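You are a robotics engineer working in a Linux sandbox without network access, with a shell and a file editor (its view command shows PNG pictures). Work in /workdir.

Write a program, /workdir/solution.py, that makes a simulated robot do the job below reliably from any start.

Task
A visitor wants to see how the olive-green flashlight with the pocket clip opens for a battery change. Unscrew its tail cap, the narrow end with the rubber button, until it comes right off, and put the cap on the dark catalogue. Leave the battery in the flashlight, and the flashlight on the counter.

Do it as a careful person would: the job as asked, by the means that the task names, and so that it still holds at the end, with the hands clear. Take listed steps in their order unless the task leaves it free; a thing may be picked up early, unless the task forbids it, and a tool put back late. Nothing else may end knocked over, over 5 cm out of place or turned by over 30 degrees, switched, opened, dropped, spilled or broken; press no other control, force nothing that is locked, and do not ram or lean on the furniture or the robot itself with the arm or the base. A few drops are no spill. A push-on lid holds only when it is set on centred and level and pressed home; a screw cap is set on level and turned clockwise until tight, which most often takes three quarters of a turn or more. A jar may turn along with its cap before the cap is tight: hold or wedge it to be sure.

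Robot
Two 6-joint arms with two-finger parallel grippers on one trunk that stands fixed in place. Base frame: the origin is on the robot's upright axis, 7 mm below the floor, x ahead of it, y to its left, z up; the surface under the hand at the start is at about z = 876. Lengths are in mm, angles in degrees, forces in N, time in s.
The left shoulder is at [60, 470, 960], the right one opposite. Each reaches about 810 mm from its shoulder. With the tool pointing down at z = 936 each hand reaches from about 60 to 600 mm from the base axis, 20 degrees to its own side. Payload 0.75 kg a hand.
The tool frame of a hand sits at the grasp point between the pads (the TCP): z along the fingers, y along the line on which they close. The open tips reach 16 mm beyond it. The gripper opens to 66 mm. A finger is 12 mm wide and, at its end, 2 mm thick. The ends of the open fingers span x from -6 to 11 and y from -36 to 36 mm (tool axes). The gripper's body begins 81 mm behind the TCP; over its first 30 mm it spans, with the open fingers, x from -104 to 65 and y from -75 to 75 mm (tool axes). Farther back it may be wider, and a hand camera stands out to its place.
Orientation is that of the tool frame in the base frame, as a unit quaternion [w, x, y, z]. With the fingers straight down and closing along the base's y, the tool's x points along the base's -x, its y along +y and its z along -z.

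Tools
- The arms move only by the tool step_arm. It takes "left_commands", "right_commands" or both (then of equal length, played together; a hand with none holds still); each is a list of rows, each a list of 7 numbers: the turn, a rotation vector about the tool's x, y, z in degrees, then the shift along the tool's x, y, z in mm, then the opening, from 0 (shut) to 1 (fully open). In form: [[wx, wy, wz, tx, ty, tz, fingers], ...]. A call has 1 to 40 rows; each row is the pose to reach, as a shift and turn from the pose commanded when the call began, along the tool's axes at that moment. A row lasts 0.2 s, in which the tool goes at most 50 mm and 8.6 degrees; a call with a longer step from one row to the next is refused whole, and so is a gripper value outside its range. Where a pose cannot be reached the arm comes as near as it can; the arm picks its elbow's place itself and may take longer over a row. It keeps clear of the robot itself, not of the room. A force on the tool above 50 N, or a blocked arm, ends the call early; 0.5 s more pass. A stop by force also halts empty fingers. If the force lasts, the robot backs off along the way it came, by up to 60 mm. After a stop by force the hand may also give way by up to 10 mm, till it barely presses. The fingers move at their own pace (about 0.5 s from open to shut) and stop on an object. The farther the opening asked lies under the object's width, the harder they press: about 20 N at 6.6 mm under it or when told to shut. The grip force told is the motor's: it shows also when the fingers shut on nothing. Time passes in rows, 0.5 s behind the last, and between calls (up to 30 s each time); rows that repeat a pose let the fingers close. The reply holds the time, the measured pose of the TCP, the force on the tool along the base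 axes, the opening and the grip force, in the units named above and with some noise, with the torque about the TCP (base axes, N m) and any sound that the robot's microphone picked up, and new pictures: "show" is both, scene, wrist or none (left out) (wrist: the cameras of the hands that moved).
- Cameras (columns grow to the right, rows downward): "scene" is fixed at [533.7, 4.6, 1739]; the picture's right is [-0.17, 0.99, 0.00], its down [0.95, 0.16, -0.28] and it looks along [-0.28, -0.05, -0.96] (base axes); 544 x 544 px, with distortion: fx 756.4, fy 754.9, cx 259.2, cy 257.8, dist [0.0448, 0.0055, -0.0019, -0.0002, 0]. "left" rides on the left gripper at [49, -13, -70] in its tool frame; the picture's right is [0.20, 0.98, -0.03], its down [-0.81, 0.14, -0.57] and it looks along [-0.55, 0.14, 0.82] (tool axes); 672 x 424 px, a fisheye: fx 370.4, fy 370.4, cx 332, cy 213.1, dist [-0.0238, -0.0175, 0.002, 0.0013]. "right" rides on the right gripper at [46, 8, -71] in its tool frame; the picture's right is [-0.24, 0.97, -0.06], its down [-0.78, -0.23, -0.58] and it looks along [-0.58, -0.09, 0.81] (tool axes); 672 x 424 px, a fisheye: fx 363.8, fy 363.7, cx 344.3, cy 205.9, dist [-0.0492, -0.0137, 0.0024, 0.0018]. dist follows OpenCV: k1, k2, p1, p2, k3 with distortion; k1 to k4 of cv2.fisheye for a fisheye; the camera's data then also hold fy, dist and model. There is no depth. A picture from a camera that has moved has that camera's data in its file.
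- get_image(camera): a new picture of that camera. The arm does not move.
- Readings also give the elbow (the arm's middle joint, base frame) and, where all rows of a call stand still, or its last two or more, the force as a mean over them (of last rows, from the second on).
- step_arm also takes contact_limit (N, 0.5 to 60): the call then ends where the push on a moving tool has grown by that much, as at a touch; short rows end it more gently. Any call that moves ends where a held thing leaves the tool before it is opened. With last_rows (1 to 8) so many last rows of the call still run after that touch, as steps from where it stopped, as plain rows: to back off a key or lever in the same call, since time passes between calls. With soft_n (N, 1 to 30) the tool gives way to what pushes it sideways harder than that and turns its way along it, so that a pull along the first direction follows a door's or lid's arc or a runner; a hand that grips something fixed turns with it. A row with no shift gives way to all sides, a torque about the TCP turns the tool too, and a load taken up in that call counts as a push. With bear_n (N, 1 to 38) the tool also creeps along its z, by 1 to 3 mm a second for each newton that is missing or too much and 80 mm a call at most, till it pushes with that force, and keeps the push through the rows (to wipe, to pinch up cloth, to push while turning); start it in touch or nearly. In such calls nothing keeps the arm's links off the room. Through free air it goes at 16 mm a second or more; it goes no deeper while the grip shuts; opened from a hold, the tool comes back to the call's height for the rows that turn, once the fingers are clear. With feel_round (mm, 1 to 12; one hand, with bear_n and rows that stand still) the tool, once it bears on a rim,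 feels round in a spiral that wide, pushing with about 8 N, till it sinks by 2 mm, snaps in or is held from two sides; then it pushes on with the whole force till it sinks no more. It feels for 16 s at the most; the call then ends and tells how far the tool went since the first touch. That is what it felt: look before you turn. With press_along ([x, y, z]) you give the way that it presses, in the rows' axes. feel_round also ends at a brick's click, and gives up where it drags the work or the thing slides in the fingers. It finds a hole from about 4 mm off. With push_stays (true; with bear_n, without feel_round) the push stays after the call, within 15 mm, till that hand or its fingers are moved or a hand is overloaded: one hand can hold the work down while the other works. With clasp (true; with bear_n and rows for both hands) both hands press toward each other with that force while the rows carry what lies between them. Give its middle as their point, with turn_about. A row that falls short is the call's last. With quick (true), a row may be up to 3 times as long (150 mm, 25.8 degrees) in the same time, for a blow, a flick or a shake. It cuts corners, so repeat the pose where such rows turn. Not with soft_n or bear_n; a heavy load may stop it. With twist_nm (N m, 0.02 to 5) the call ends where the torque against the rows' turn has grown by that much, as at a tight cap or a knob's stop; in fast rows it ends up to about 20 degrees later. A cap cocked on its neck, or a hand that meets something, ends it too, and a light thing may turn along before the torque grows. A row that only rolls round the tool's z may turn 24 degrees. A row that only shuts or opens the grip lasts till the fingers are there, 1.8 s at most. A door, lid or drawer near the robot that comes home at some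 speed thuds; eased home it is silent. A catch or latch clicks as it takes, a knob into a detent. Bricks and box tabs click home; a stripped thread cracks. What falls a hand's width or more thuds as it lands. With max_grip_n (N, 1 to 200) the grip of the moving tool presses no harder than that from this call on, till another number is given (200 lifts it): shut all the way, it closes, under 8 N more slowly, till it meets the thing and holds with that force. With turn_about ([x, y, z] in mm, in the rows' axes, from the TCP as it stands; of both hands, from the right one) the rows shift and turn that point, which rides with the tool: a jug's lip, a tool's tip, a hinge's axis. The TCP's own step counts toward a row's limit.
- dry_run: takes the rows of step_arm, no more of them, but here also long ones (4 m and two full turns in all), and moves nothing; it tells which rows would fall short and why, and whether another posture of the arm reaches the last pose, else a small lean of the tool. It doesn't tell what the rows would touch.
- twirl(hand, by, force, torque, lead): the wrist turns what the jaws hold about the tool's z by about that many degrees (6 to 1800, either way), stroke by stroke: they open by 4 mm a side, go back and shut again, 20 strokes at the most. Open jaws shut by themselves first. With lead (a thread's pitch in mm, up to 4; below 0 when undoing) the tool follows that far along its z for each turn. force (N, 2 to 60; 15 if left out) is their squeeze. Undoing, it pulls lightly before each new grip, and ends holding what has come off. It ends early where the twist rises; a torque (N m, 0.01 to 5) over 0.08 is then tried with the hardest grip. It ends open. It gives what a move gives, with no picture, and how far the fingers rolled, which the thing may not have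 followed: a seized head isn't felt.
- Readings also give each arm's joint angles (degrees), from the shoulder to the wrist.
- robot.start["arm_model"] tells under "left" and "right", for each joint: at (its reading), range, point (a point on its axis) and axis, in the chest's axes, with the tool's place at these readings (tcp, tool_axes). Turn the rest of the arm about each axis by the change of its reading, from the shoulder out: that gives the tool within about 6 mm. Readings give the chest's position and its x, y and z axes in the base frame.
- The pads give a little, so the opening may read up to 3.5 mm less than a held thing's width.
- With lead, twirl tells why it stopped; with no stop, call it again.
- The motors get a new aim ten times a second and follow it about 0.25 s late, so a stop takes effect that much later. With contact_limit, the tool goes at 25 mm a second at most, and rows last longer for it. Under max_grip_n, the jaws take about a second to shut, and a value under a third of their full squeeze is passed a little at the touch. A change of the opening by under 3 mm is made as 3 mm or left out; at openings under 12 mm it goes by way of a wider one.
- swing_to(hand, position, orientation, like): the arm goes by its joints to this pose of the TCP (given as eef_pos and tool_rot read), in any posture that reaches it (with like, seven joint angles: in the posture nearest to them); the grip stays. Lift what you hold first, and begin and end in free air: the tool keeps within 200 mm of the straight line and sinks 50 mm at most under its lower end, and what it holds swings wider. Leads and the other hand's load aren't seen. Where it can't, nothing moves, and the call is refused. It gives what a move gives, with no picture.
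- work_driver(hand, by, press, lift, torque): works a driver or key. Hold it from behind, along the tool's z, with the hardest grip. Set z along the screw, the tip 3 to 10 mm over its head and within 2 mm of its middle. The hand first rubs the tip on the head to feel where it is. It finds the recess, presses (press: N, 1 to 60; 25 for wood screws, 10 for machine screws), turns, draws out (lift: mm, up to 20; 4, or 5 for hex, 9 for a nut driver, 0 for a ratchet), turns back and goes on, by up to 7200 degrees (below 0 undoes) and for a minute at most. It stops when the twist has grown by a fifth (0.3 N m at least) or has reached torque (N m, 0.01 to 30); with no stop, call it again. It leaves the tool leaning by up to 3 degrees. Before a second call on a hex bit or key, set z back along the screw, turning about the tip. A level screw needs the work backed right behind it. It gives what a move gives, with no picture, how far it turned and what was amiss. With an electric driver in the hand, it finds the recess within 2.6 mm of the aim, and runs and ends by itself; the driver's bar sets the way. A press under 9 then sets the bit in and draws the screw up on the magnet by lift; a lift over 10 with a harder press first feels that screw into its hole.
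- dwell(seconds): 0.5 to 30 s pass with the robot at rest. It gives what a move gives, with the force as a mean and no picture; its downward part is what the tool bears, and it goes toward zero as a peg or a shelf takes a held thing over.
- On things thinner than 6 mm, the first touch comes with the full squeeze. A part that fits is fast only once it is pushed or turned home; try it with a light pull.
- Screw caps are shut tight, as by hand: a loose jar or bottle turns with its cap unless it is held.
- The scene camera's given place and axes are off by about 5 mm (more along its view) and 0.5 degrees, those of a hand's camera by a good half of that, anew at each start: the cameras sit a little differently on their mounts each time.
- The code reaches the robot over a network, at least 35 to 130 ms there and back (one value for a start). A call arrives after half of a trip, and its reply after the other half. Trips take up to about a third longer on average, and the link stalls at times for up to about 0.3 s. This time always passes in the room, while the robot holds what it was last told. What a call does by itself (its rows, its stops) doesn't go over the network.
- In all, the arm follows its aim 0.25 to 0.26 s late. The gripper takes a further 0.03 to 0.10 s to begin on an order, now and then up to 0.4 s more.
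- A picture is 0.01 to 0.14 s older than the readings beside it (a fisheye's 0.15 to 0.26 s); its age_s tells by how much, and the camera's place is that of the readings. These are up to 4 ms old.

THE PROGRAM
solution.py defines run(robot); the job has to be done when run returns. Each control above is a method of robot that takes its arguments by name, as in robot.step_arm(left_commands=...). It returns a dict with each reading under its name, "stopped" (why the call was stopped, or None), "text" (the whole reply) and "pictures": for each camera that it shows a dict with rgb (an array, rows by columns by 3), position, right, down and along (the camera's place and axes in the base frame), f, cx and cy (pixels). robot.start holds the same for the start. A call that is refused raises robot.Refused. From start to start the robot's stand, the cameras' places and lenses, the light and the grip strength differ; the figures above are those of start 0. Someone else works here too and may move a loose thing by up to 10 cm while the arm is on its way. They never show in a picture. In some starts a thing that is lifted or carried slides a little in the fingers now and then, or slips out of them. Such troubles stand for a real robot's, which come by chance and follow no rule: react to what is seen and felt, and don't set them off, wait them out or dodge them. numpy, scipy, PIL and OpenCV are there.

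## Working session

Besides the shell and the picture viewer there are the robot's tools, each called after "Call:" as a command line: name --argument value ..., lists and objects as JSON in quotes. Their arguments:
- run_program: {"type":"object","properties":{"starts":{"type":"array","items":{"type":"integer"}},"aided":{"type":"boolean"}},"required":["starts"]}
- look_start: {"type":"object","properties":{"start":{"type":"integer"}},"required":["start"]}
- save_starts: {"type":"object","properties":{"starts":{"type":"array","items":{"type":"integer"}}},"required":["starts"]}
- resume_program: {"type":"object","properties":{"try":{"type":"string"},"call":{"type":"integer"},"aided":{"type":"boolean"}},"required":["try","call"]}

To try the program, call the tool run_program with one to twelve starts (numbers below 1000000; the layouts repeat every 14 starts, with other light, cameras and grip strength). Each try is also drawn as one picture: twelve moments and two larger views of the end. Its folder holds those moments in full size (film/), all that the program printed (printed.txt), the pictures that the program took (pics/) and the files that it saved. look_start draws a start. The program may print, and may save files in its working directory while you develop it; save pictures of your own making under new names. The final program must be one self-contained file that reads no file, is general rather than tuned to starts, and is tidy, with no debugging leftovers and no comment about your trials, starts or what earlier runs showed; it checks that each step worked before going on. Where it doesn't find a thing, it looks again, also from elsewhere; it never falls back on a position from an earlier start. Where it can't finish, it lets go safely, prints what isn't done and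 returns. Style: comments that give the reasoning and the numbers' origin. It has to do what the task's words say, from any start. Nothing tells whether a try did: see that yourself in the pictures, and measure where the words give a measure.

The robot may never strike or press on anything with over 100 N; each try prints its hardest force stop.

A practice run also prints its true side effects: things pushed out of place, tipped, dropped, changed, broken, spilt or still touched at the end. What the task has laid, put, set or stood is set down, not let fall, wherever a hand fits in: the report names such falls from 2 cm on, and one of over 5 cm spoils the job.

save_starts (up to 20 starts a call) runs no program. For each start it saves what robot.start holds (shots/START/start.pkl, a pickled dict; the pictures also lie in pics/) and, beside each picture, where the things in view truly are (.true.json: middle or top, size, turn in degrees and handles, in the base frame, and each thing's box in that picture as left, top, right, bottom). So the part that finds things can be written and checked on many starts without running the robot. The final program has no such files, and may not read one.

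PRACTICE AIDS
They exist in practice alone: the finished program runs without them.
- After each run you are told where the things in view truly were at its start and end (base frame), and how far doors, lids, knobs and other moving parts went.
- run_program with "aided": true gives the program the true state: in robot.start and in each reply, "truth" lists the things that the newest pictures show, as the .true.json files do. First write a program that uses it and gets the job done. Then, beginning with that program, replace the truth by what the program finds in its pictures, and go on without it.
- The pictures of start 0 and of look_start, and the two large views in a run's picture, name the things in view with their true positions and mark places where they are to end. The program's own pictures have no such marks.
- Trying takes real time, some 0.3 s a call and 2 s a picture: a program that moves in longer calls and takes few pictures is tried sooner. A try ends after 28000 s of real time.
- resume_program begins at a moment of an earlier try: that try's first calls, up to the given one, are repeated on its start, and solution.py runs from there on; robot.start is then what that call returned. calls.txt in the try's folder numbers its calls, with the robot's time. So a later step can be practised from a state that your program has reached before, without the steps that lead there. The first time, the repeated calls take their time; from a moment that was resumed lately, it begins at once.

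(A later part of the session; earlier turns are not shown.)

```bash
cd /workdir && cat parts/10_geometry.py parts/20_vision.py
```

```text
import itertools

import cv2
import numpy as np
from scipy.spatial.transform import Rotation

UP = np.array([0.0, 0.0, 1.0])
RANDOM = np.random.default_rng(0)   # shared, so that a search that is repeated makes other tries


class Trouble(Exception):
    """A step did not work; the message says what was seen or felt."""


# ---------------------------------------------------------------- geometry
# Lengths are in mm and angles in degrees. Most functions also take stacks of
# vectors, rotations or poses, so that a search can rate many tries at once.

def dot(a, b):
    return np.sum(a * b, axis=-1)


def norm(v):
    return np.linalg.norm(v, axis=-1)


def column(x):
    return np.asarray(x, float)[..., None]


def unit(v):
    return v / column(norm(v) + 1e-12)


def ramp(x, low, high):
    """A soft threshold: 0 at low and 1 at high."""
    return np.clip((x - low) / (high - low), 0, 1)


def turn(vector):
    """Rotation matrix of a rotation vector."""
    flat = np.radians(np.reshape(vector, (-1, 3)))
    return Rotation.from_rotvec(flat).as_matrix().reshape(np.shape(vector) + (3,))


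def turn_vector(rot):
    return np.degrees(Rotation.from_matrix(rot).as_rotvec())


def rot_y(angle):
    return turn(column(angle) * [0, 1, 0])


def rot_z(angle):
    return turn(column(angle) * UP)


def angle_between(a, b):
    return np.degrees(np.arctan2(norm(np.cross(a, b)), dot(a, b)))


def align(a, b):
    """The least rotation that takes direction a to direction b."""
    return turn(unit(np.cross(a, b)) * column(angle_between(a, b)))


def across(v, axis):
    """The part of v that is square to the unit vector axis."""
    return v - axis * column(dot(v, axis))


def bearing(v):
    return np.degrees(np.arctan2(v[..., 1], v[..., 0]))


def slopes(function, x, step=0.01):
    """Jacobian by differences."""
    value = function(x)
    return np.array([function(x + step * e) - value for e in np.eye(len(x))]).T / step


def cheapest(cost, guess, spread, counts, narrowing=0.6):
    """Random search: each round scatters tries, ever closer, round the best so far."""
    best = np.atleast_2d(np.array(guess, float))
    for k, count in enumerate(counts):
        scatter = RANDOM.normal(size=(count, best.shape[1])) * spread * narrowing ** k
        tries = np.r_[best, best[RANDOM.integers(len(best), size=count)] + scatter]
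        best = tries[np.argsort(cost(tries))[:12]]
    return best[0]


class Pose:
    """A frame: place p and axes R (columns)."""

    def __init__(self, p=(0, 0, 0), R=np.eye(3)):
        self.p, self.R = np.array(p, float), np.array(R, float)

    def __matmul__(self, other):
        return Pose(self.p + (self.R @ column(other.p))[..., 0], self.R @ other.R)

    def pick(self, index):
        """One pose of a stack."""
        return Pose(np.broadcast_to(self.p, self.R.shape[:-1])[index], self.R[index])

    def inverse(self):
        return Pose(R=self.R.swapaxes(-1, -2)) @ Pose(-self.p)

    def at(self, points):
        """Where a point, or a list of points, of this frame lies."""
        if np.ndim(points) == 1:
            return self.p + self.R @ points
        return self.p[..., None, :] + points @ self.R.swapaxes(-1, -2)

    def shifted(self, by):
        return Pose(self.p + by, self.R)

    def backed(self, by):
        return self.shifted(-by * self.z)

    def rolled(self, angle):
        return Pose(self.p, self.R @ rot_z(angle))

    def turned(self, rot, about):
        return Pose(about, rot) @ self.shifted(-about)

    def toward(self, other, share):
        """The poses at these shares of the straight way to other."""
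        return Pose(self.p + column(share) * (other.p - self.p),
                    self.R @ turn(column(share) * turn_vector(self.R.T @ other.R)))

    @property
    def z(self):
        return self.R[..., 2]


# ---------------------------------------------------------------- pictures

class Camera:
    """Takes pictures, and learns its colour cast from the first ones, which look down."""

    def __init__(self, robot, name):
        self.robot, self.name, self.casts = robot, name, []

    def shoot(self):
        return self.robot.get_image(camera=self.name)["pictures"][self.name]

    def cast(self, tint, light):
        """The commonest tint of the dim parts is that of the grey mat and robot."""
        if len(self.casts) < 5:
            dim = tint[(light > 28) & (light < max(70, np.percentile(light, 30)))][::7]
            cast = np.array([np.percentile(dim[:, 0], 25), np.median(dim[:, 1])])
            for _ in range(8):
                cast = np.average(dim, axis=0, weights=np.exp(-np.sum((dim - cast) ** 2, 1) / 0.005))
            self.casts.append(cast)
        return np.float32(np.median(self.casts, axis=0))


class Picture:
    """A new picture with its lens, its place and its colour maps."""

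    def __init__(self, camera):
        self.camera = camera
        self.data = data = camera.shoot()
        axes = np.array([data["right"], data["down"], data["along"]], float).T
        self.pose = Pose(data["position"], Rotation.from_matrix(axes).as_matrix())
        rgb = np.asarray(data["rgb"], np.float32)
        self.light = cv2.GaussianBlur(rgb.mean(2), (0, 0), 0.7)
        # Colour is judged by ratios of the channels, which shading hardly changes.
        red, green, blue = np.moveaxis(np.log(rgb + 4), 2, 0)
        tint = np.dstack([(red + green) / 2 - blue, green - red])
        # Deep shade is grainy, so there the tint is a mean over more of the shade.
        shade = np.float32(ramp(self.light, 24, 14))[..., None]
        wide = cv2.GaussianBlur(np.dstack([tint * shade, shade]), (0, 0), 3.0)
        tint = (1 - shade) * cv2.GaussianBlur(tint, (0, 0), 1.0) + shade * wide[..., :2] / (wide[..., 2:] + 1e-3)
        self.yellow, self.green = np.moveaxis(tint - camera.cast(tint, self.light), 2, 0).copy()
        # Olive is a dark yellow. Carpet and wood are redder, and lids lighter.
        # Each bound lies between the paint's tint and that of the nearest other colour.
        shade = shade[..., 0]
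        self.olive = (ramp(self.yellow - 0.05 * shade, 0.05, 0.13) * ramp(self.light, 135, 90)
                      * ramp(self.green + 0.3 * self.yellow + 0.06 * shade, -0.035, 0.005)
                      * ramp(self.green, 0.25, 0.15))
        # The battery's wrap and the catalogue's title; glints make them paler.
        self.teal = ramp(self.green + 0.15 * ramp(self.light, 50, 80), 0.2, 0.36) * ramp(self.yellow, 0.04, -0.02)
        self.olive_or_teal = np.maximum(self.olive, self.teal)

    def paint(self, profile):
        """How much each pixel has the colour of this part."""
        return self.olive_or_teal if profile is OPEN else self.olive

    def project(self, points):
        x, y, z = np.moveaxis((points - self.pose.p) @ self.pose.R, -1, 0)
        k = self.data["dist"]
        if self.data["model"] == "fisheye":
            r = np.hypot(x, y) + 1e-9
            t = np.arctan2(r, z)
            t2 = np.minimum(t * t, 1.5)
            t = t * (1 + t2 * (k[0] + t2 * (k[1] + t2 * (k[2] + t2 * k[3]))))
            u, v = x / r * t, y / r * t
        else:
            a, b = x / np.maximum(z, 1), y / np.maximum(z, 1)
            r2 = np.minimum(a * a + b * b, 2)
            radial = 1 + r2 * (k[0] + r2 * (k[1] + r2 * k[4]))
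            u = a * radial + 2 * k[2] * a * b + k[3] * (r2 + 2 * a * a)
            v = b * radial + 2 * k[3] * a * b + k[2] * (r2 + 2 * b * b)
        return np.stack([self.data["cx"] + self.data["f"] * u,
                         self.data["cy"] + self.data["fy"] * v], -1)

    def rays(self, pixels):
        uv = ((np.reshape(pixels, (-1, 2)) - [self.data["cx"], self.data["cy"]])
              / [self.data["f"], self.data["fy"]])
        lens = cv2.fisheye if self.data["model"] == "fisheye" else cv2
        flat = lens.undistortPoints(uv[:, None], np.eye(3), np.array(self.data["dist"], float))
        return unit(np.c_[flat.reshape(-1, 2), np.ones(len(uv))]) @ self.pose.R.T

    def shows(self, pixels, margin=0):
        size = np.array(self.light.shape[::-1]) - 1
        return np.all((pixels >= margin) & (pixels <= size - margin), axis=-1)

    @staticmethod
    def sample(image, pixels):
        """Values of image at an (n, m, 2) array of pixels; 0 outside."""
        return cv2.remap(image, pixels.astype(np.float32), None, cv2.INTER_LINEAR)


# ---------------------------------------------------------------- the flashlight's outline

# (height, radius) from the lens end, in shares of the length from the lens to
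# the cap's top; measured on side views. The length itself is found by looking.
BODY = [(0.03, 0.106), (0.26, 0.106), (0.355, 0.082), (0.385, 0.076), (0.825, 0.074)]
CAP = [(0.826, 0.086), (0.927, 0.087), (0.982, 0.082), (1.0, 0.071)]
NECK, BATTERY = [(0.826, 0.068), (0.86, 0.068)], [(0.861, 0.058), (0.917, 0.058)]
WHOLE, OPEN = BODY + CAP, BODY + NECK + BATTERY
BUTTON = 0.78                       # the cap's button, or the battery's pole: its share of the top's radius
RIM = CAP[0][0]
HEAD_GRIP = 0.15                    # the middle of the head, which is the widest part
TUBE_GRIP = 0.76                    # just under the neck; the battery above it is thinner


def outline(picture, pose, length, profile):
    """Points of the outline that the camera sees, in the thing's own frame,
    and for each the direction in the picture that leads out of the olive."""
    height, radius = np.array(profile).T * length
    eye = pose.inverse().at(picture.pose.p)
    toward, off_axis = np.arctan2(eye[1], eye[0]), np.hypot(eye[0], eye[1]) + 1e-6

    def ring(h, r, a):
        return np.stack(np.broadcast_arrays(r * np.cos(toward + a), r * np.sin(toward + a), h), -1)

    def see(points):
        return picture.project(pose.at(points))

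    # Candidates: each rim, and on each cone the two lines that a ray grazes.
    around = np.linspace(0, 2 * np.pi, 36, endpoint=False)
    points = [ring(h, r, around) for h, r in zip(height, radius)]
    onward = [ring(h, r, around + 0.02) for h, r in zip(height, radius)]
    solid = np.zeros(np.array(picture.light.shape) * 2, np.uint8)
    for i in range(len(height) - 1):
        steps = int((height[i + 1] - height[i]) / 2.5)
        slope = (radius[i + 1] - radius[i]) / (height[i + 1] - height[i])
        graze = (radius[i] + slope * (eye[2] - height[i])) / off_axis
        h = np.linspace(height[i], height[i + 1], steps + 2)
        r = np.interp(h, height, radius)
        discs = see(ring(h[:, None], r[:, None], around)).clip(-2000, 2000)
        for k in range(0, steps + 1, 3):
            hull = cv2.convexHull(np.int32(discs[k:k + 4].reshape(-1, 2) * 32))
            cv2.fillConvexPoly(solid, hull, 1, shift=4)
        if steps and abs(graze) < 1:
            for a in (np.arccos(graze), -np.arccos(graze)):
                points.append(ring(h[1:-1], r[1:-1], a))
                onward.append(ring(h[1:-1] + 0.3, r[1:-1] + 0.3 * slope, a))
    points, onward = np.concatenate(points), np.concatenate(onward)
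    pixels = see(points)
    normals = unit(see(onward) - pixels)[:, ::-1] * [1, -1]
    # Those with the thing on one side only belong to the outline.
    sides = picture.sample(solid, 2 * (pixels[:, None] + normals[:, None] * [[1.3], [-1.3]]))
    normals[sides[:, 0] > 0] *= -1
    keep = (sides[:, 0] != sides[:, 1]) & picture.shows(pixels, 4)
    points, normals = points[keep], normals[keep]
    # From above, the button or the pole is a sharp ring inside the top.
    if eye[2] - height[-1] > 0.7 * off_axis:
        button = ring(height[-1], BUTTON * radius[-1], around)
        pixels = see(button)
        points = np.r_[points, button]
        normals = np.r_[normals, unit(pixels.mean(0) - pixels)]
    return points, normals


def find_edges(picture, profile, pixels, normals, span):
    """How far along each normal the olive ends (pixels), and how clearly."""
    steps = np.arange(-span - 5, span + 5.1, 0.5)
    line = pixels[:, None] + normals[:, None] * steps[:, None]
    tangents = (normals[:, ::-1] * [1, -1])[:, None]
    olive, light, yellow = (sum(picture.sample(image, line + k * tangents) for k in (-1.5, 0, 1.5)) / 3
                            for image in (picture.paint(profile), picture.light, picture.yellow))
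    # The olive map tells which edge is meant, the sharper brightness where it is.
    olive = cv2.blur(olive, (9, 1))
    inside, outside = olive[:, 4:-16], olive[:, 16:-4]
    slope = np.hypot((light[:, 11:-7] - light[:, 7:-11]) / 50, (yellow[:, 11:-7] - yellow[:, 7:-11]) * 1.5)
    before, here, after = slope[:, :-2], slope[:, 1:-1], slope[:, 2:]
    clear = ((here >= before) & (here > after)) * ramp(here, 0.02, 0.14) \
        * (0.2 + 0.8 * ramp(inside - outside, 0, 0.5)) * (1 - outside)
    steps = steps[10:-10]
    best = np.arange(len(pixels)), np.argmax(clear * here ** 0.2 * np.exp(-(steps / span) ** 2), axis=1)
    fine = 0.25 * (after[best] - before[best]) / (2 * here[best] - before[best] - after[best] + 1e-6)
    return steps[best[1]] + np.clip(fine, -0.25, 0.25), clear[best]


def overlap(picture, feet, axes, length, profile):
    """Rates many placings at once: the olive that each covers, less the other
    colours that it covers, and all that it covers (as solid angles)."""
    height, radius = np.array(profile).T * length
    slices = 16
    thick = (height[-1] - height[0]) / slices
    h = np.r_[height[0] + thick * (np.arange(slices) + 0.5), height[0], height[-1]]
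    r = np.interp(np.minimum(h, height[-1] - 3), height, radius)
    middle = feet[:, None] + axes[:, None] * h[:, None]
    sight = middle - picture.pose.p
    far = norm(sight)
    steep = -dot(sight, axes[:, None]) / far
    side = unit(np.cross(axes, sight[:, 0]))[:, None] * r[:, None]
    out = unit(across(sight[:, 0], axes))[:, None] * (r[-2:] * [-1, 1])[:, None] * np.sign(steep[:, -2:, None])

    def gain(points):
        # Fingers and glints may hide olive, so other colours count less.
        pixels = picture.project(points)
        return 1.6 * picture.sample(picture.paint(profile), pixels) - 0.6 * picture.shows(pixels)

    # A strip along the axis, and half a disc at each end.
    area = np.c_[2 * r[:-2] * thick * np.sqrt(1 - steep[:, :-2] ** 2),
                 np.pi / 2 * r[-2:] ** 2 * np.abs(steep[:, -2:])] / far ** 2
    strip = sum(gain((middle + k * side)[:, :-2]) for k in (-0.88, -0.44, 0, 0.44, 0.88)) / 5
    ends = sum(gain(middle[:, -2:] + a * side[:, -2:] + b * out)
               for a, b in ((-0.8, 0.3), (0, 0.85), (0.8, 0.3))) / 3
    score = np.sum(area * np.c_[strip, ends], axis=1)
    button = np.pi * (BUTTON * radius[-1] / far[:, -1]) ** 2 * np.maximum(steep[:, -1], 0)
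    return score - 1.5 * button * gain(middle[:, -1:] + axes[:, None])[:, 0], area.sum(1)


def middle_of(profile, length):
    return UP * (profile[0][0] + profile[-1][0]) / 2 * length


def displaced(pose, middle, x):
    """The pose, shifted by x[:3] and tilted about its middle by x[3:] degrees."""
    return pose.turned(turn(x[..., 3:] @ pose.R[:, :2].T), pose.at(middle)).shifted(x[..., :3])


def displacement(pose, middle, other):
    """The x for which displaced(pose, middle, x) has the axis of other."""
    return np.r_[other.at(middle) - pose.at(middle),
                 turn_vector(align(pose.z, other.z)) @ pose.R[:, :2]]


class Sighting:
    """The outline, fitted to a picture near a guess whose displacement has the
    covariance doubt. The pose has its origin at the lens, z toward the tail."""

    def __init__(self, picture, guess, doubt, length, profile, by_colour=True):
        self.picture, self.length, self.profile = picture, length, profile
        self.middle = middle_of(profile, length)
        self.support = 0.0                  # share of the outline that lies on edges
        self.cover = 0.0                    # share of the inside that is olive
        self.doubt = np.eye(5) * 1e6
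        spread = np.linalg.cholesky(doubt)
        self.pose = self._place(guess, spread) if by_colour else guess
        for reach in (4.0, 3.0, 2.0, 1.5, 1.5):
            self._refine(guess, spread, reach)
        score, area = overlap(picture, self.pose.p[None], self.pose.z[None], length, profile)
        self.cover = float((score[0] / area[0] + 0.6) / 1.6)
        self.quality = self.support + 0.5 * min(self.cover, 0.9)

    @property
    def centre(self):
        return self.pose.at(self.middle)

    def sound(self, toll=0):
        """Most of a true outline lies on edges, but fingers may hide more than half of it."""
        return self.quality - toll > 0.6 and min(self.support, self.cover) > 0.3

    def _place(self, guess, spread):
        """The placing that covers the most olive. One that lies three standard
        deviations off has to cover 5 % more than the guess."""
        shape = self.length, self.profile
        size = overlap(self.picture, guess.p[None], guess.z[None], *shape)[1]

        def cost(tries):
            poses = displaced(guess, self.middle, tries @ spread.T)
            score, area = overlap(self.picture, poses.p, poses.z, *shape)
            return 0.006 * dot(tries, tries) - score / (0.7 * size + 0.3 * area)

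        best = cheapest(cost, np.zeros(5), 1.0, (5000, 2500, 1500, 1000), narrowing=0.43)
        return displaced(guess, self.middle, spread @ best)

    def _refine(self, guess, spread, reach):
        """Pulls the outline onto the edges within reach mm of it. The clip, glints
        and fingers hide or falsify some, so edges that lie far off count little."""
        picture, pose = self.picture, self.pose
        sight = self.centre - picture.pose.p
        per_mm = min(picture.data["f"] / norm(sight), 8)
        points, normals = outline(picture, pose, self.length, self.profile)
        if len(points) < 20:
            self.support = 0.0
            return
        pixels = picture.project(pose.at(points))
        offset, clear = find_edges(picture, self.profile, pixels, normals, max(3, round(reach * per_mm)))
        effect = slopes(lambda x: np.sum(
            picture.project(displaced(pose, self.middle, x).at(points)) * normals, axis=1), np.zeros(5))
        prior = np.linalg.inv(spread @ spread.T) * 3
        wanted = displacement(pose, self.middle, guess)
        slack = max(0.7, 0.2 * reach * per_mm)
        x = np.zeros(5)
        for wider in (4, 3, 2, 1.5, 1, 1, 1, 1):
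            weight = clear / ((wider * slack) ** 2 + (offset - effect @ x) ** 2)
            x = np.linalg.solve(effect.T * weight @ effect + prior,
                                effect.T * weight @ offset + prior @ wanted)
        self.pose = displaced(pose, self.middle, x)
        self.support = float(np.mean((clear > 0.3) & (np.abs(offset - effect @ x) < max(1.2, 0.6 * per_mm))))
        # Neighbouring edge points err alike, so only a tenth of them count. Blur
        # may shift all of them by 0.3 pixels, and the profile is good to 1.2 %.
        inverse = np.linalg.inv(effect.T * weight @ effect + 1e-6 * np.eye(5))
        swell = 0.3 * inverse @ effect.T @ weight
        depth = np.r_[0.012 * sight, 0, 0]
        self.doubt = 10 * inverse + np.outer(swell, swell) + np.outer(depth, depth) + 0.5 ** 2 * np.eye(5)
```

```bash
cd /workdir && cat parts/25_find.py parts/30_arm.py
```

```text
# ---------------------------------------------------------------- finding things

# Sizes are in flashlight lengths, as measured in pictures, so they hold at any scale.
COVER = np.array([1.06, 1.55])      # the catalogue's sides
CATALOGUE_THICKNESS = 0.064         # about 9 mm; the touch tells the rest
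CAP_MARGIN = 15                     # a little more than the cap's radius
MOST = 0.8                          # this much of the cover tells its middle within 2 cm


def blobs(mask, least):
    """The pixel coordinates of each patch of a mask, largest first."""
    mask = cv2.morphologyEx(mask.astype(np.uint8), cv2.MORPH_CLOSE, np.ones((5, 5)))
    _, labels, stats, _ = cv2.connectedComponentsWithStats(mask)
    order = [i for i in np.argsort(-stats[:, 4]) if i and stats[i, 4] >= least]
    return [np.argwhere(labels == i)[:, ::-1].astype(float) for i in order[:30]]


def on_level(picture, pixels, z):
    """Where the rays of these pixels meet the height z."""
    rays = picture.rays(pixels)
    return picture.pose.p + rays * column((z - picture.pose.p[2]) / np.minimum(rays[:, 2], -0.05))


def spot(picture, length, profile, levels, lying=False):
    """Sightings of olive things of this shape that rest on one of these heights."""
    middle = middle_of(profile, length)
    radii = np.array(profile)[:, 1] * length
    rots, rise = [np.eye(3)], middle[2] - (RIM * length if profile is CAP else 0)
    if lying:
        rots, rise = rot_z(np.arange(0, 360, 10)) @ rot_y(90), radii.max()
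    found = []
    for pixels in blobs(picture.olive > 0.5, 60):
        centres = on_level(picture, pixels.mean(0), np.asarray(levels) + rise)
        poses = Pose(np.repeat(centres, len(rots), 0), np.tile(rots, (len(centres), 1, 1))) @ Pose(-middle)
        score, area = overlap(picture, poses.p, poses.z, length, profile)
        shared = (score + 0.6 * area) / 1.6
        # The area that shape and patch have in common, over that of both together.
        likeness = shared / (area + len(pixels) / picture.data["f"] ** 2 - shared)
        best = np.argmax(likeness)
        if likeness[best] > 0.3:
            guess = poses.pick(best)
            sight = guess.at(middle) - picture.pose.p
            depth = np.r_[sight / sight[2] * (np.ptp(levels) / 6 + 3), 0, 0]
            doubt = np.diag(np.square([8.0, 8, 8, 4, 4])) + np.outer(depth, depth)
            # Which way round a thing lies shows in its edges, or in the button's lack of olive.
            ways = [Sighting(picture, guess.turned(spin, guess.at(middle)), doubt, length, profile)
                    for spin in rot_z([0, 180] if lying else [0])]
            found.append(max(ways, key=lambda way: way.support + 2 * way.cover))
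    return [sighting for sighting in found if sighting.sound()]


def lid_places(picture, counter, length):
    """Where the lids of water bottles are. The bottles are clear, but their lids are
    bright yellow, 0.22 flashlight lengths wide, and 1.5 such lengths over the counter."""
    # Pale wood is redder. Yellow tape on the floor looks narrower, the more so the lower the camera is.
    yellow = (picture.yellow > 0.4) & (picture.light > 70) & (picture.green > -0.31 * picture.yellow)
    least = 0.18 if picture.camera.name == "scene" else 0.12
    places = []
    for pixels in blobs(yellow, 40):
        place = on_level(picture, pixels.mean(0), counter + 1.5 * length)[0]
        sight = place - picture.pose.p
        sides = np.sort(cv2.minAreaRect(np.float32(pixels))[1]) * norm(sight) / picture.data["f"]
        if sight[2] < -0.35 * norm(sight) and sides[0] > least * length and sides[1] < 0.4 * length:
            places.append(place)
    return places


def bottle_places(pictures, counter, length):
    """Where water bottles stand. The view from most nearly overhead tells that best;
    a lid that another view shows in about the same direction is the same one."""
    lids = [(place, picture.pose.p) for picture in pictures for place in lid_places(picture, counter, length)]
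    places = []
    for place, eye in sorted(lids, key=lambda lid: norm((lid[0] - lid[1])[:2])):
        if all(norm(place - known) > 70 and angle_between(place - eye, known - eye) > 6 for known in places):
            places.append(place)
    return [place[:2] for place in places]


def from_above(picture, centre, half, step):
    """A square of the level plane through centre: its points, whether each has the
    dark green of the catalogue's cover, and whether it has the teal of its title."""
    grid = np.arange(-half, half + 1, step)
    points = np.dstack(np.broadcast_arrays(centre[0] + grid, centre[1] + grid[:, None], centre[2]))
    pixels = picture.project(points)
    green, yellow, light, teal = (picture.sample(image, pixels)
                                  for image in (picture.green, picture.yellow, picture.light, picture.teal))
    title = (teal > 0.8) & (yellow > -0.45) & (light > 70)
    green, yellow = (cv2.GaussianBlur(image, (0, 0), 1.2) for image in (green, yellow))
    cover = (green - yellow > 0.06) & (green > 0.03 - 0.5 * yellow) & (yellow < 0.05) & (light > 18) & (light < 235)
    return points, cv2.morphologyEx(cover.astype(np.uint8), cv2.MORPH_OPEN, np.ones((5, 5))) > 0, title


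def convex(points):
    return cv2.convexHull(np.float32(points[:, :2]))[:, 0].astype(float)


def depth_in(hull, points):
    """How far inside a convex outline each point lies; below 0 outside, or with no outline."""
    return np.array([-np.inf if hull is None else
                     cv2.pointPolygonTest(np.float32(hull), (float(p[0]), float(p[1])), True) for p in points])


def cover_share(hull, length):
    """An outline's area, in catalogue covers."""
    return 0 if hull is None else cv2.contourArea(np.float32(hull)) / np.prod(COVER * length)


def could_be_cover(hull, length):
    """Sizes vary, and views disagree, by up to a quarter of a flashlight's length."""
    return np.all(np.sort(cv2.minAreaRect(np.float32(hull))[1]) < (COVER + 0.25) * length)


def catalogue_outline(pictures, near, length, known):
    """The catalogue's convex outline in the base's x and y, on the level of near, or
    None. Glare and fingers hide parts of it, so pictures are added till it is whole.
    A part that doesn't fit with those before it was seen at another time, and ends that."""
    step, outline = 3.0, None
    for picture in pictures:
        points, cover, title = from_above(picture, near, 480, step)
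        for cells in blobs(cover, 0.05 * (length / step) ** 2):
            inside = tuple(cells.astype(int).T[::-1])
            part, middle = convex(points[inside]), points[inside].mean(0)
            # Shadows may be as bluish as the cover, and the battery is as teal as the title.
            titled = title[inside].sum() > 8 and cover_share(part, length) > 0.2
            expected = max(depth_in(hull, [middle])[0] for hull in (known, outline)) > 0
            # In a flat view a small error of the level would shift it far.
            steep = angle_between(picture.pose.p - middle, UP) < 55
            if (titled or expected) and steep and could_be_cover(part, length):
                joined = part if outline is None else convex(np.r_[outline, part])
                if not could_be_cover(joined, length):
                    return outline
                outline = joined
        if cover_share(outline, length) > MOST:
            break
    return outline


def cover_round(picture, point):
    """Whether a close view shows the catalogue's cover on all sides of a point."""
    points, cover, _ = from_above(picture, point, 90, 2.0)
    return cover.any() and depth_in(convex(points[cover]), [point])[0] > 12


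def battery_shows(picture, pose, length):
    """Whether there is teal where the battery stands out of the open flashlight."""
    height, radius = np.array(BATTERY[-1]) * length
    rings = [rot_z(np.arange(0, 360, 10)) @ [radius, 0, height - down] for down in (0, 3, 6)]
    return picture.sample(picture.teal, picture.project(pose.at(np.array(rings)))).mean() > 0.1


# ---------------------------------------------------------------- the arms

# Link lengths, taken from the joints' places in robot.start["arm_model"].
UPPER_ARM, FOREARM, HAND = np.array([59.55, 0.0, 300.0]), 300.0, 199.7
FULL_OPENING = 66.0
AJAR = 44.0                         # leaves 6 mm a side round the head, 9 round the cap
EMPTY = 8.0                         # fingers that shut further than this hold nothing
# Waist, shoulder, elbow, forearm roll, wrist pitch, tool roll. Narrower than
# the true ranges, to keep off the mast, the straight elbow and the straight wrist.
LOWEST = np.array([-150, -60, 21, -168, 12, -170])
HIGHEST = np.array([85, 66, 135, 168, 122, 170])
GRACE = 3                           # so far a move may pass these limits, which the true ones still allow
# Friction leaves each joint behind its command: reading less command after a
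# move down (first row) and up. These are first values; each move renews them.
USUAL_LAG = np.array([[0.15, 1.25, 0.6, 0.15, 0.45, 0.15],
                      [-0.15, -0.65, -0.35, -0.15, -0.1, -0.15]])


class Arm:
    """Kinematics and motion of one arm. Joints and poses are the true ones as
    far as known: the readings plus the offset that the pictures have shown."""

    def __init__(self, robot, side):
        self.robot, self.side, self.camera = robot, side, Camera(robot, side)
        self.sign = 1 if side == "right" else -1
        self.shoulder = np.add(robot.start["arm_model"][side]["point"][1], robot.start["chest position"])
        self.other = None
        self.offset = np.zeros(6)
        self.travel = 0.0                   # degrees of posture change since the last picture
        self.opening, self.holds = 1.0, False
        self._read(robot.start)
        self._anchor()

    def links(self, q):
        """The elbow's place and the tool's pose at the joints q."""
        upper = rot_z(self.sign * q[..., 0]) @ rot_y(q[..., 1])
        fore = upper @ rot_y(q[..., 2])
        hand = fore @ rot_z(self.sign * q[..., 3]) @ rot_y(q[..., 4]) @ rot_z(self.sign * q[..., 5])
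        elbow = self.shoulder + upper @ UPPER_ARM
        return elbow, Pose(elbow + FOREARM * fore[..., 2] + HAND * hand[..., 2], hand)

    def tool_at(self, q):
        return self.links(q)[1]

    def joints_for(self, tool):
        """Elbow up, wrist bent down. Beyond reach the elbow's angle goes on
        falling, so that such a pose shows as outside the limits."""
        wrist = tool.backed(HAND).p - self.shoulder
        upper, crook = norm(UPPER_ARM), angle_between(UPPER_ARM, UP)
        cosine = (dot(wrist, wrist) - upper ** 2 - FOREARM ** 2) / (2 * upper * FOREARM)
        bend = np.arccos(np.clip(cosine, -1, 1))
        rise = np.degrees(np.arctan2(FOREARM * np.sin(bend), upper + FOREARM * np.cos(bend)))
        shoulder, elbow = angle_between(wrist, UP) - rise - crook, np.degrees(bend) + crook
        rest = (rot_z(bearing(wrist)) @ rot_y(shoulder + elbow)).swapaxes(-1, -2) @ tool.R
        return np.stack(np.broadcast_arrays(
            self.sign * bearing(wrist), shoulder, elbow - 100 * np.maximum(cosine - 1, 0),
            self.sign * bearing(rest[..., 2]), angle_between(rest[..., 2], UP),
            self.sign * bearing(rest[..., 2, :] * [-1, 1, 1])), -1)

    def leeway(self, q):
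        """How far each joint is inside its limits."""
        return np.minimum(q - self.offset - LOWEST, HIGHEST - q + self.offset)

    @property
    def joints(self):
        return self.reading + self.offset

    @property
    def tool(self):
        return self.tool_at(self.joints)

    def _read(self, reply):
        # The tool's pose is told with more digits than the joints' angles.
        rot = Rotation.from_quat(np.roll(reply[self.side + "_tool_rot"], -1)).as_matrix()
        self.reading = self.joints_for(Pose(reply[self.side + "_eef_pos"], rot))
        self.width = reply[self.side + "_width"]

    def _anchor(self):
        """Rows count from the commanded pose, which isn't told and which a stop
        changes. A swing to where the tool already is makes it known again."""
        self.aim, self.lag = self.reading.copy(), USUAL_LAG.copy()
        here = self.tool_at(self.reading)
        try:
            self._read(self.robot.swing_to(
                hand=self.side, position=here.p.tolist(), like=np.insert(self.reading, 2, 0).tolist(),
                orientation=np.roll(Rotation.from_matrix(here.R).as_quat(), 1).tolist()))
        except self.robot.Refused:
            self.aim -= self.lag.mean(0)

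    def _play(self, aims):
        """Commands these postures, a row each, and checks that the arm got there
        and that both hands still hold what they held."""
        for first in range(0, len(aims), 40):
            part = aims[first:first + 40]
            steps = self.tool_at(self.aim).inverse() @ self.tool_at(part)
            rows = np.c_[turn_vector(steps.R), steps.p, np.full(len(part), self.opening)]
            try:
                reply = self.robot.step_arm(**{self.side + "_commands": rows.tolist()})
            except self.robot.Refused as refusal:
                raise Trouble(f"a move of the {self.side} arm was refused ({refusal})") from refusal
            self.travel += np.abs(part[-1] - self.aim)[:5].max()
            self.aim = part[-1]
            self._read(reply)
            self.other._read(reply)
            # Friction and a light push together keep the tool up to 45 mm and 5 degrees off.
            miss = self.tool_at(self.aim).inverse() @ self.tool_at(self.reading)
            if reply["stopped"] or norm(miss.p) > 75 or norm(turn_vector(miss.R)) > 12:
                self._anchor()
                raise Trouble(f"the {self.side} arm stopped ({reply['stopped'] or 'short of its aim'})")
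            for arm in (self, self.other):
                if arm.holds and arm.width < EMPTY:
                    arm.holds = False
                    raise Trouble(f"the {arm.side} hand has lost what it held")

    def follow(self, path, speed, learn=True):
        """Moves along a list of close-set joint postures, by speed mm a row."""
        path = np.r_[[self.joints], path]
        # Each joint is commanded ahead by its lag, so that all of them take up
        # their slack first and the tool stays on its line.
        lag, way, turned_at = self.reading - self.aim, np.zeros(6), path[0]
        aims = [self.aim]
        for before, q in zip(path, path[1:]):
            moves = (np.abs(q - turned_at) > 0.04) | ((q - turned_at) * way > 0)
            way = np.where(moves, np.sign(q - turned_at), way)
            turned_at = np.where(moves, q, turned_at)
            lag = np.select([way < 0, way > 0], self.lag, lag)
            aims += [before - self.offset - lag, q - self.offset - lag]
        aims = np.array(aims)
        tools = self.tool_at(aims)
        turns = norm(turn_vector(tools.R[:-1].swapaxes(1, 2) @ tools.R[1:]))
        # A row may turn 8.6 degrees; a running mean eases the start and the end.
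        rows = np.max([norm(np.diff(tools.p, axis=0)) / speed, turns / 8,
                       np.abs(np.diff(aims, axis=0)).max(1) / 8], axis=0)
        clock = np.r_[0, np.cumsum(rows + 1e-9)]
        even = np.r_[0, np.linspace(0, clock[-1], int(clock[-1]) + 2), clock[-1], clock[-1]]
        times = np.convolve(even, np.ones(3) / 3, "valid")
        self._play(np.array([np.interp(times, clock, joint) for joint in aims.T]).T)
        if learn:
            change = self.reading - self.aim - lag
            went = (self.joints - path[0]) * way
            # A joint that stuck shows only that its lag is larger than was thought.
            trust = np.select([went > max(0.1, 0.05 * np.abs(went).max()), change * way < 0], [0.7, 1.0])
            self.lag += np.array([way < 0, way > 0]) * trust * change

    def settle(self, q, within):
        """Corrects by the readings till the tool is within so many mm and degrees.
        The joints come to rest some 0.25 degrees off at random, so 1 mm is luck."""
        goal = self.tool_at(q)
        for tries in range(8):
            miss = self.tool.inverse() @ goal
            if max(norm(miss.p), norm(turn_vector(miss.R))) < within + 0.15 * tries:
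                break
            self.follow([q], 15)

    def _line(self, goal):
        """Postures on the straight way to goal, as far as the arm can go, and whether it gets there."""
        path = self.joints_for(self.tool.toward(goal, np.linspace(0, 1, 25)))
        room = self.leeway(path).min(1)
        good = np.cumprod((room[1:] > min(-GRACE, room[0] - 1)) & (np.abs(np.diff(path, axis=0)).max(1) < 30))
        return path[:1 + good.sum()], good.all()

    def slide(self, goal, speed=10, learn=True):
        """Moves the tool straight to goal."""
        path, whole = self._line(goal)
        if not whole:
            raise Trouble(f"the {self.side} hand can't reach that far")
        self.follow(path, speed, learn)
        return path[-1]

    def retreat(self, by, speed=10):
        """Moves the tool straight by this much, or as far as it gets."""
        self.follow(self._line(self.tool.shifted(by))[0], speed)

    def reach(self, goal, speed=10, within=1.2):
        self.settle(self.slide(goal, speed), within)

    def creep(self, step):
        """Moves the command on by step, wherever the tool has got to."""
        self._play(np.linspace(self.aim, self.joints_for(self.tool_at(self.aim).shifted(step)), 3)[1:])

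    def roll_to(self, angle):
        """Turns the hand about its own axis; rising angles are clockwise seen from the wrist."""
        self.follow(np.linspace(self.joints, np.r_[self.joints[:5], self.sign * angle], 9)[1:], 40, learn=False)

    def relax(self):
        """Takes away any push, so that the hand doesn't jump when it lets go."""
        self._play(np.linspace(self.aim, self.reading - self.lag.mean(0), 4)[1:])

    def fingers(self, width):
        """Opens to width mm; 0 shuts with the full grip."""
        self.opening, self.holds = float(min(width / FULL_OPENING, 1)), False
        self._play(np.tile(self.aim, (3, 1)))
        self.holds = width == 0 and self.width > EMPTY
```

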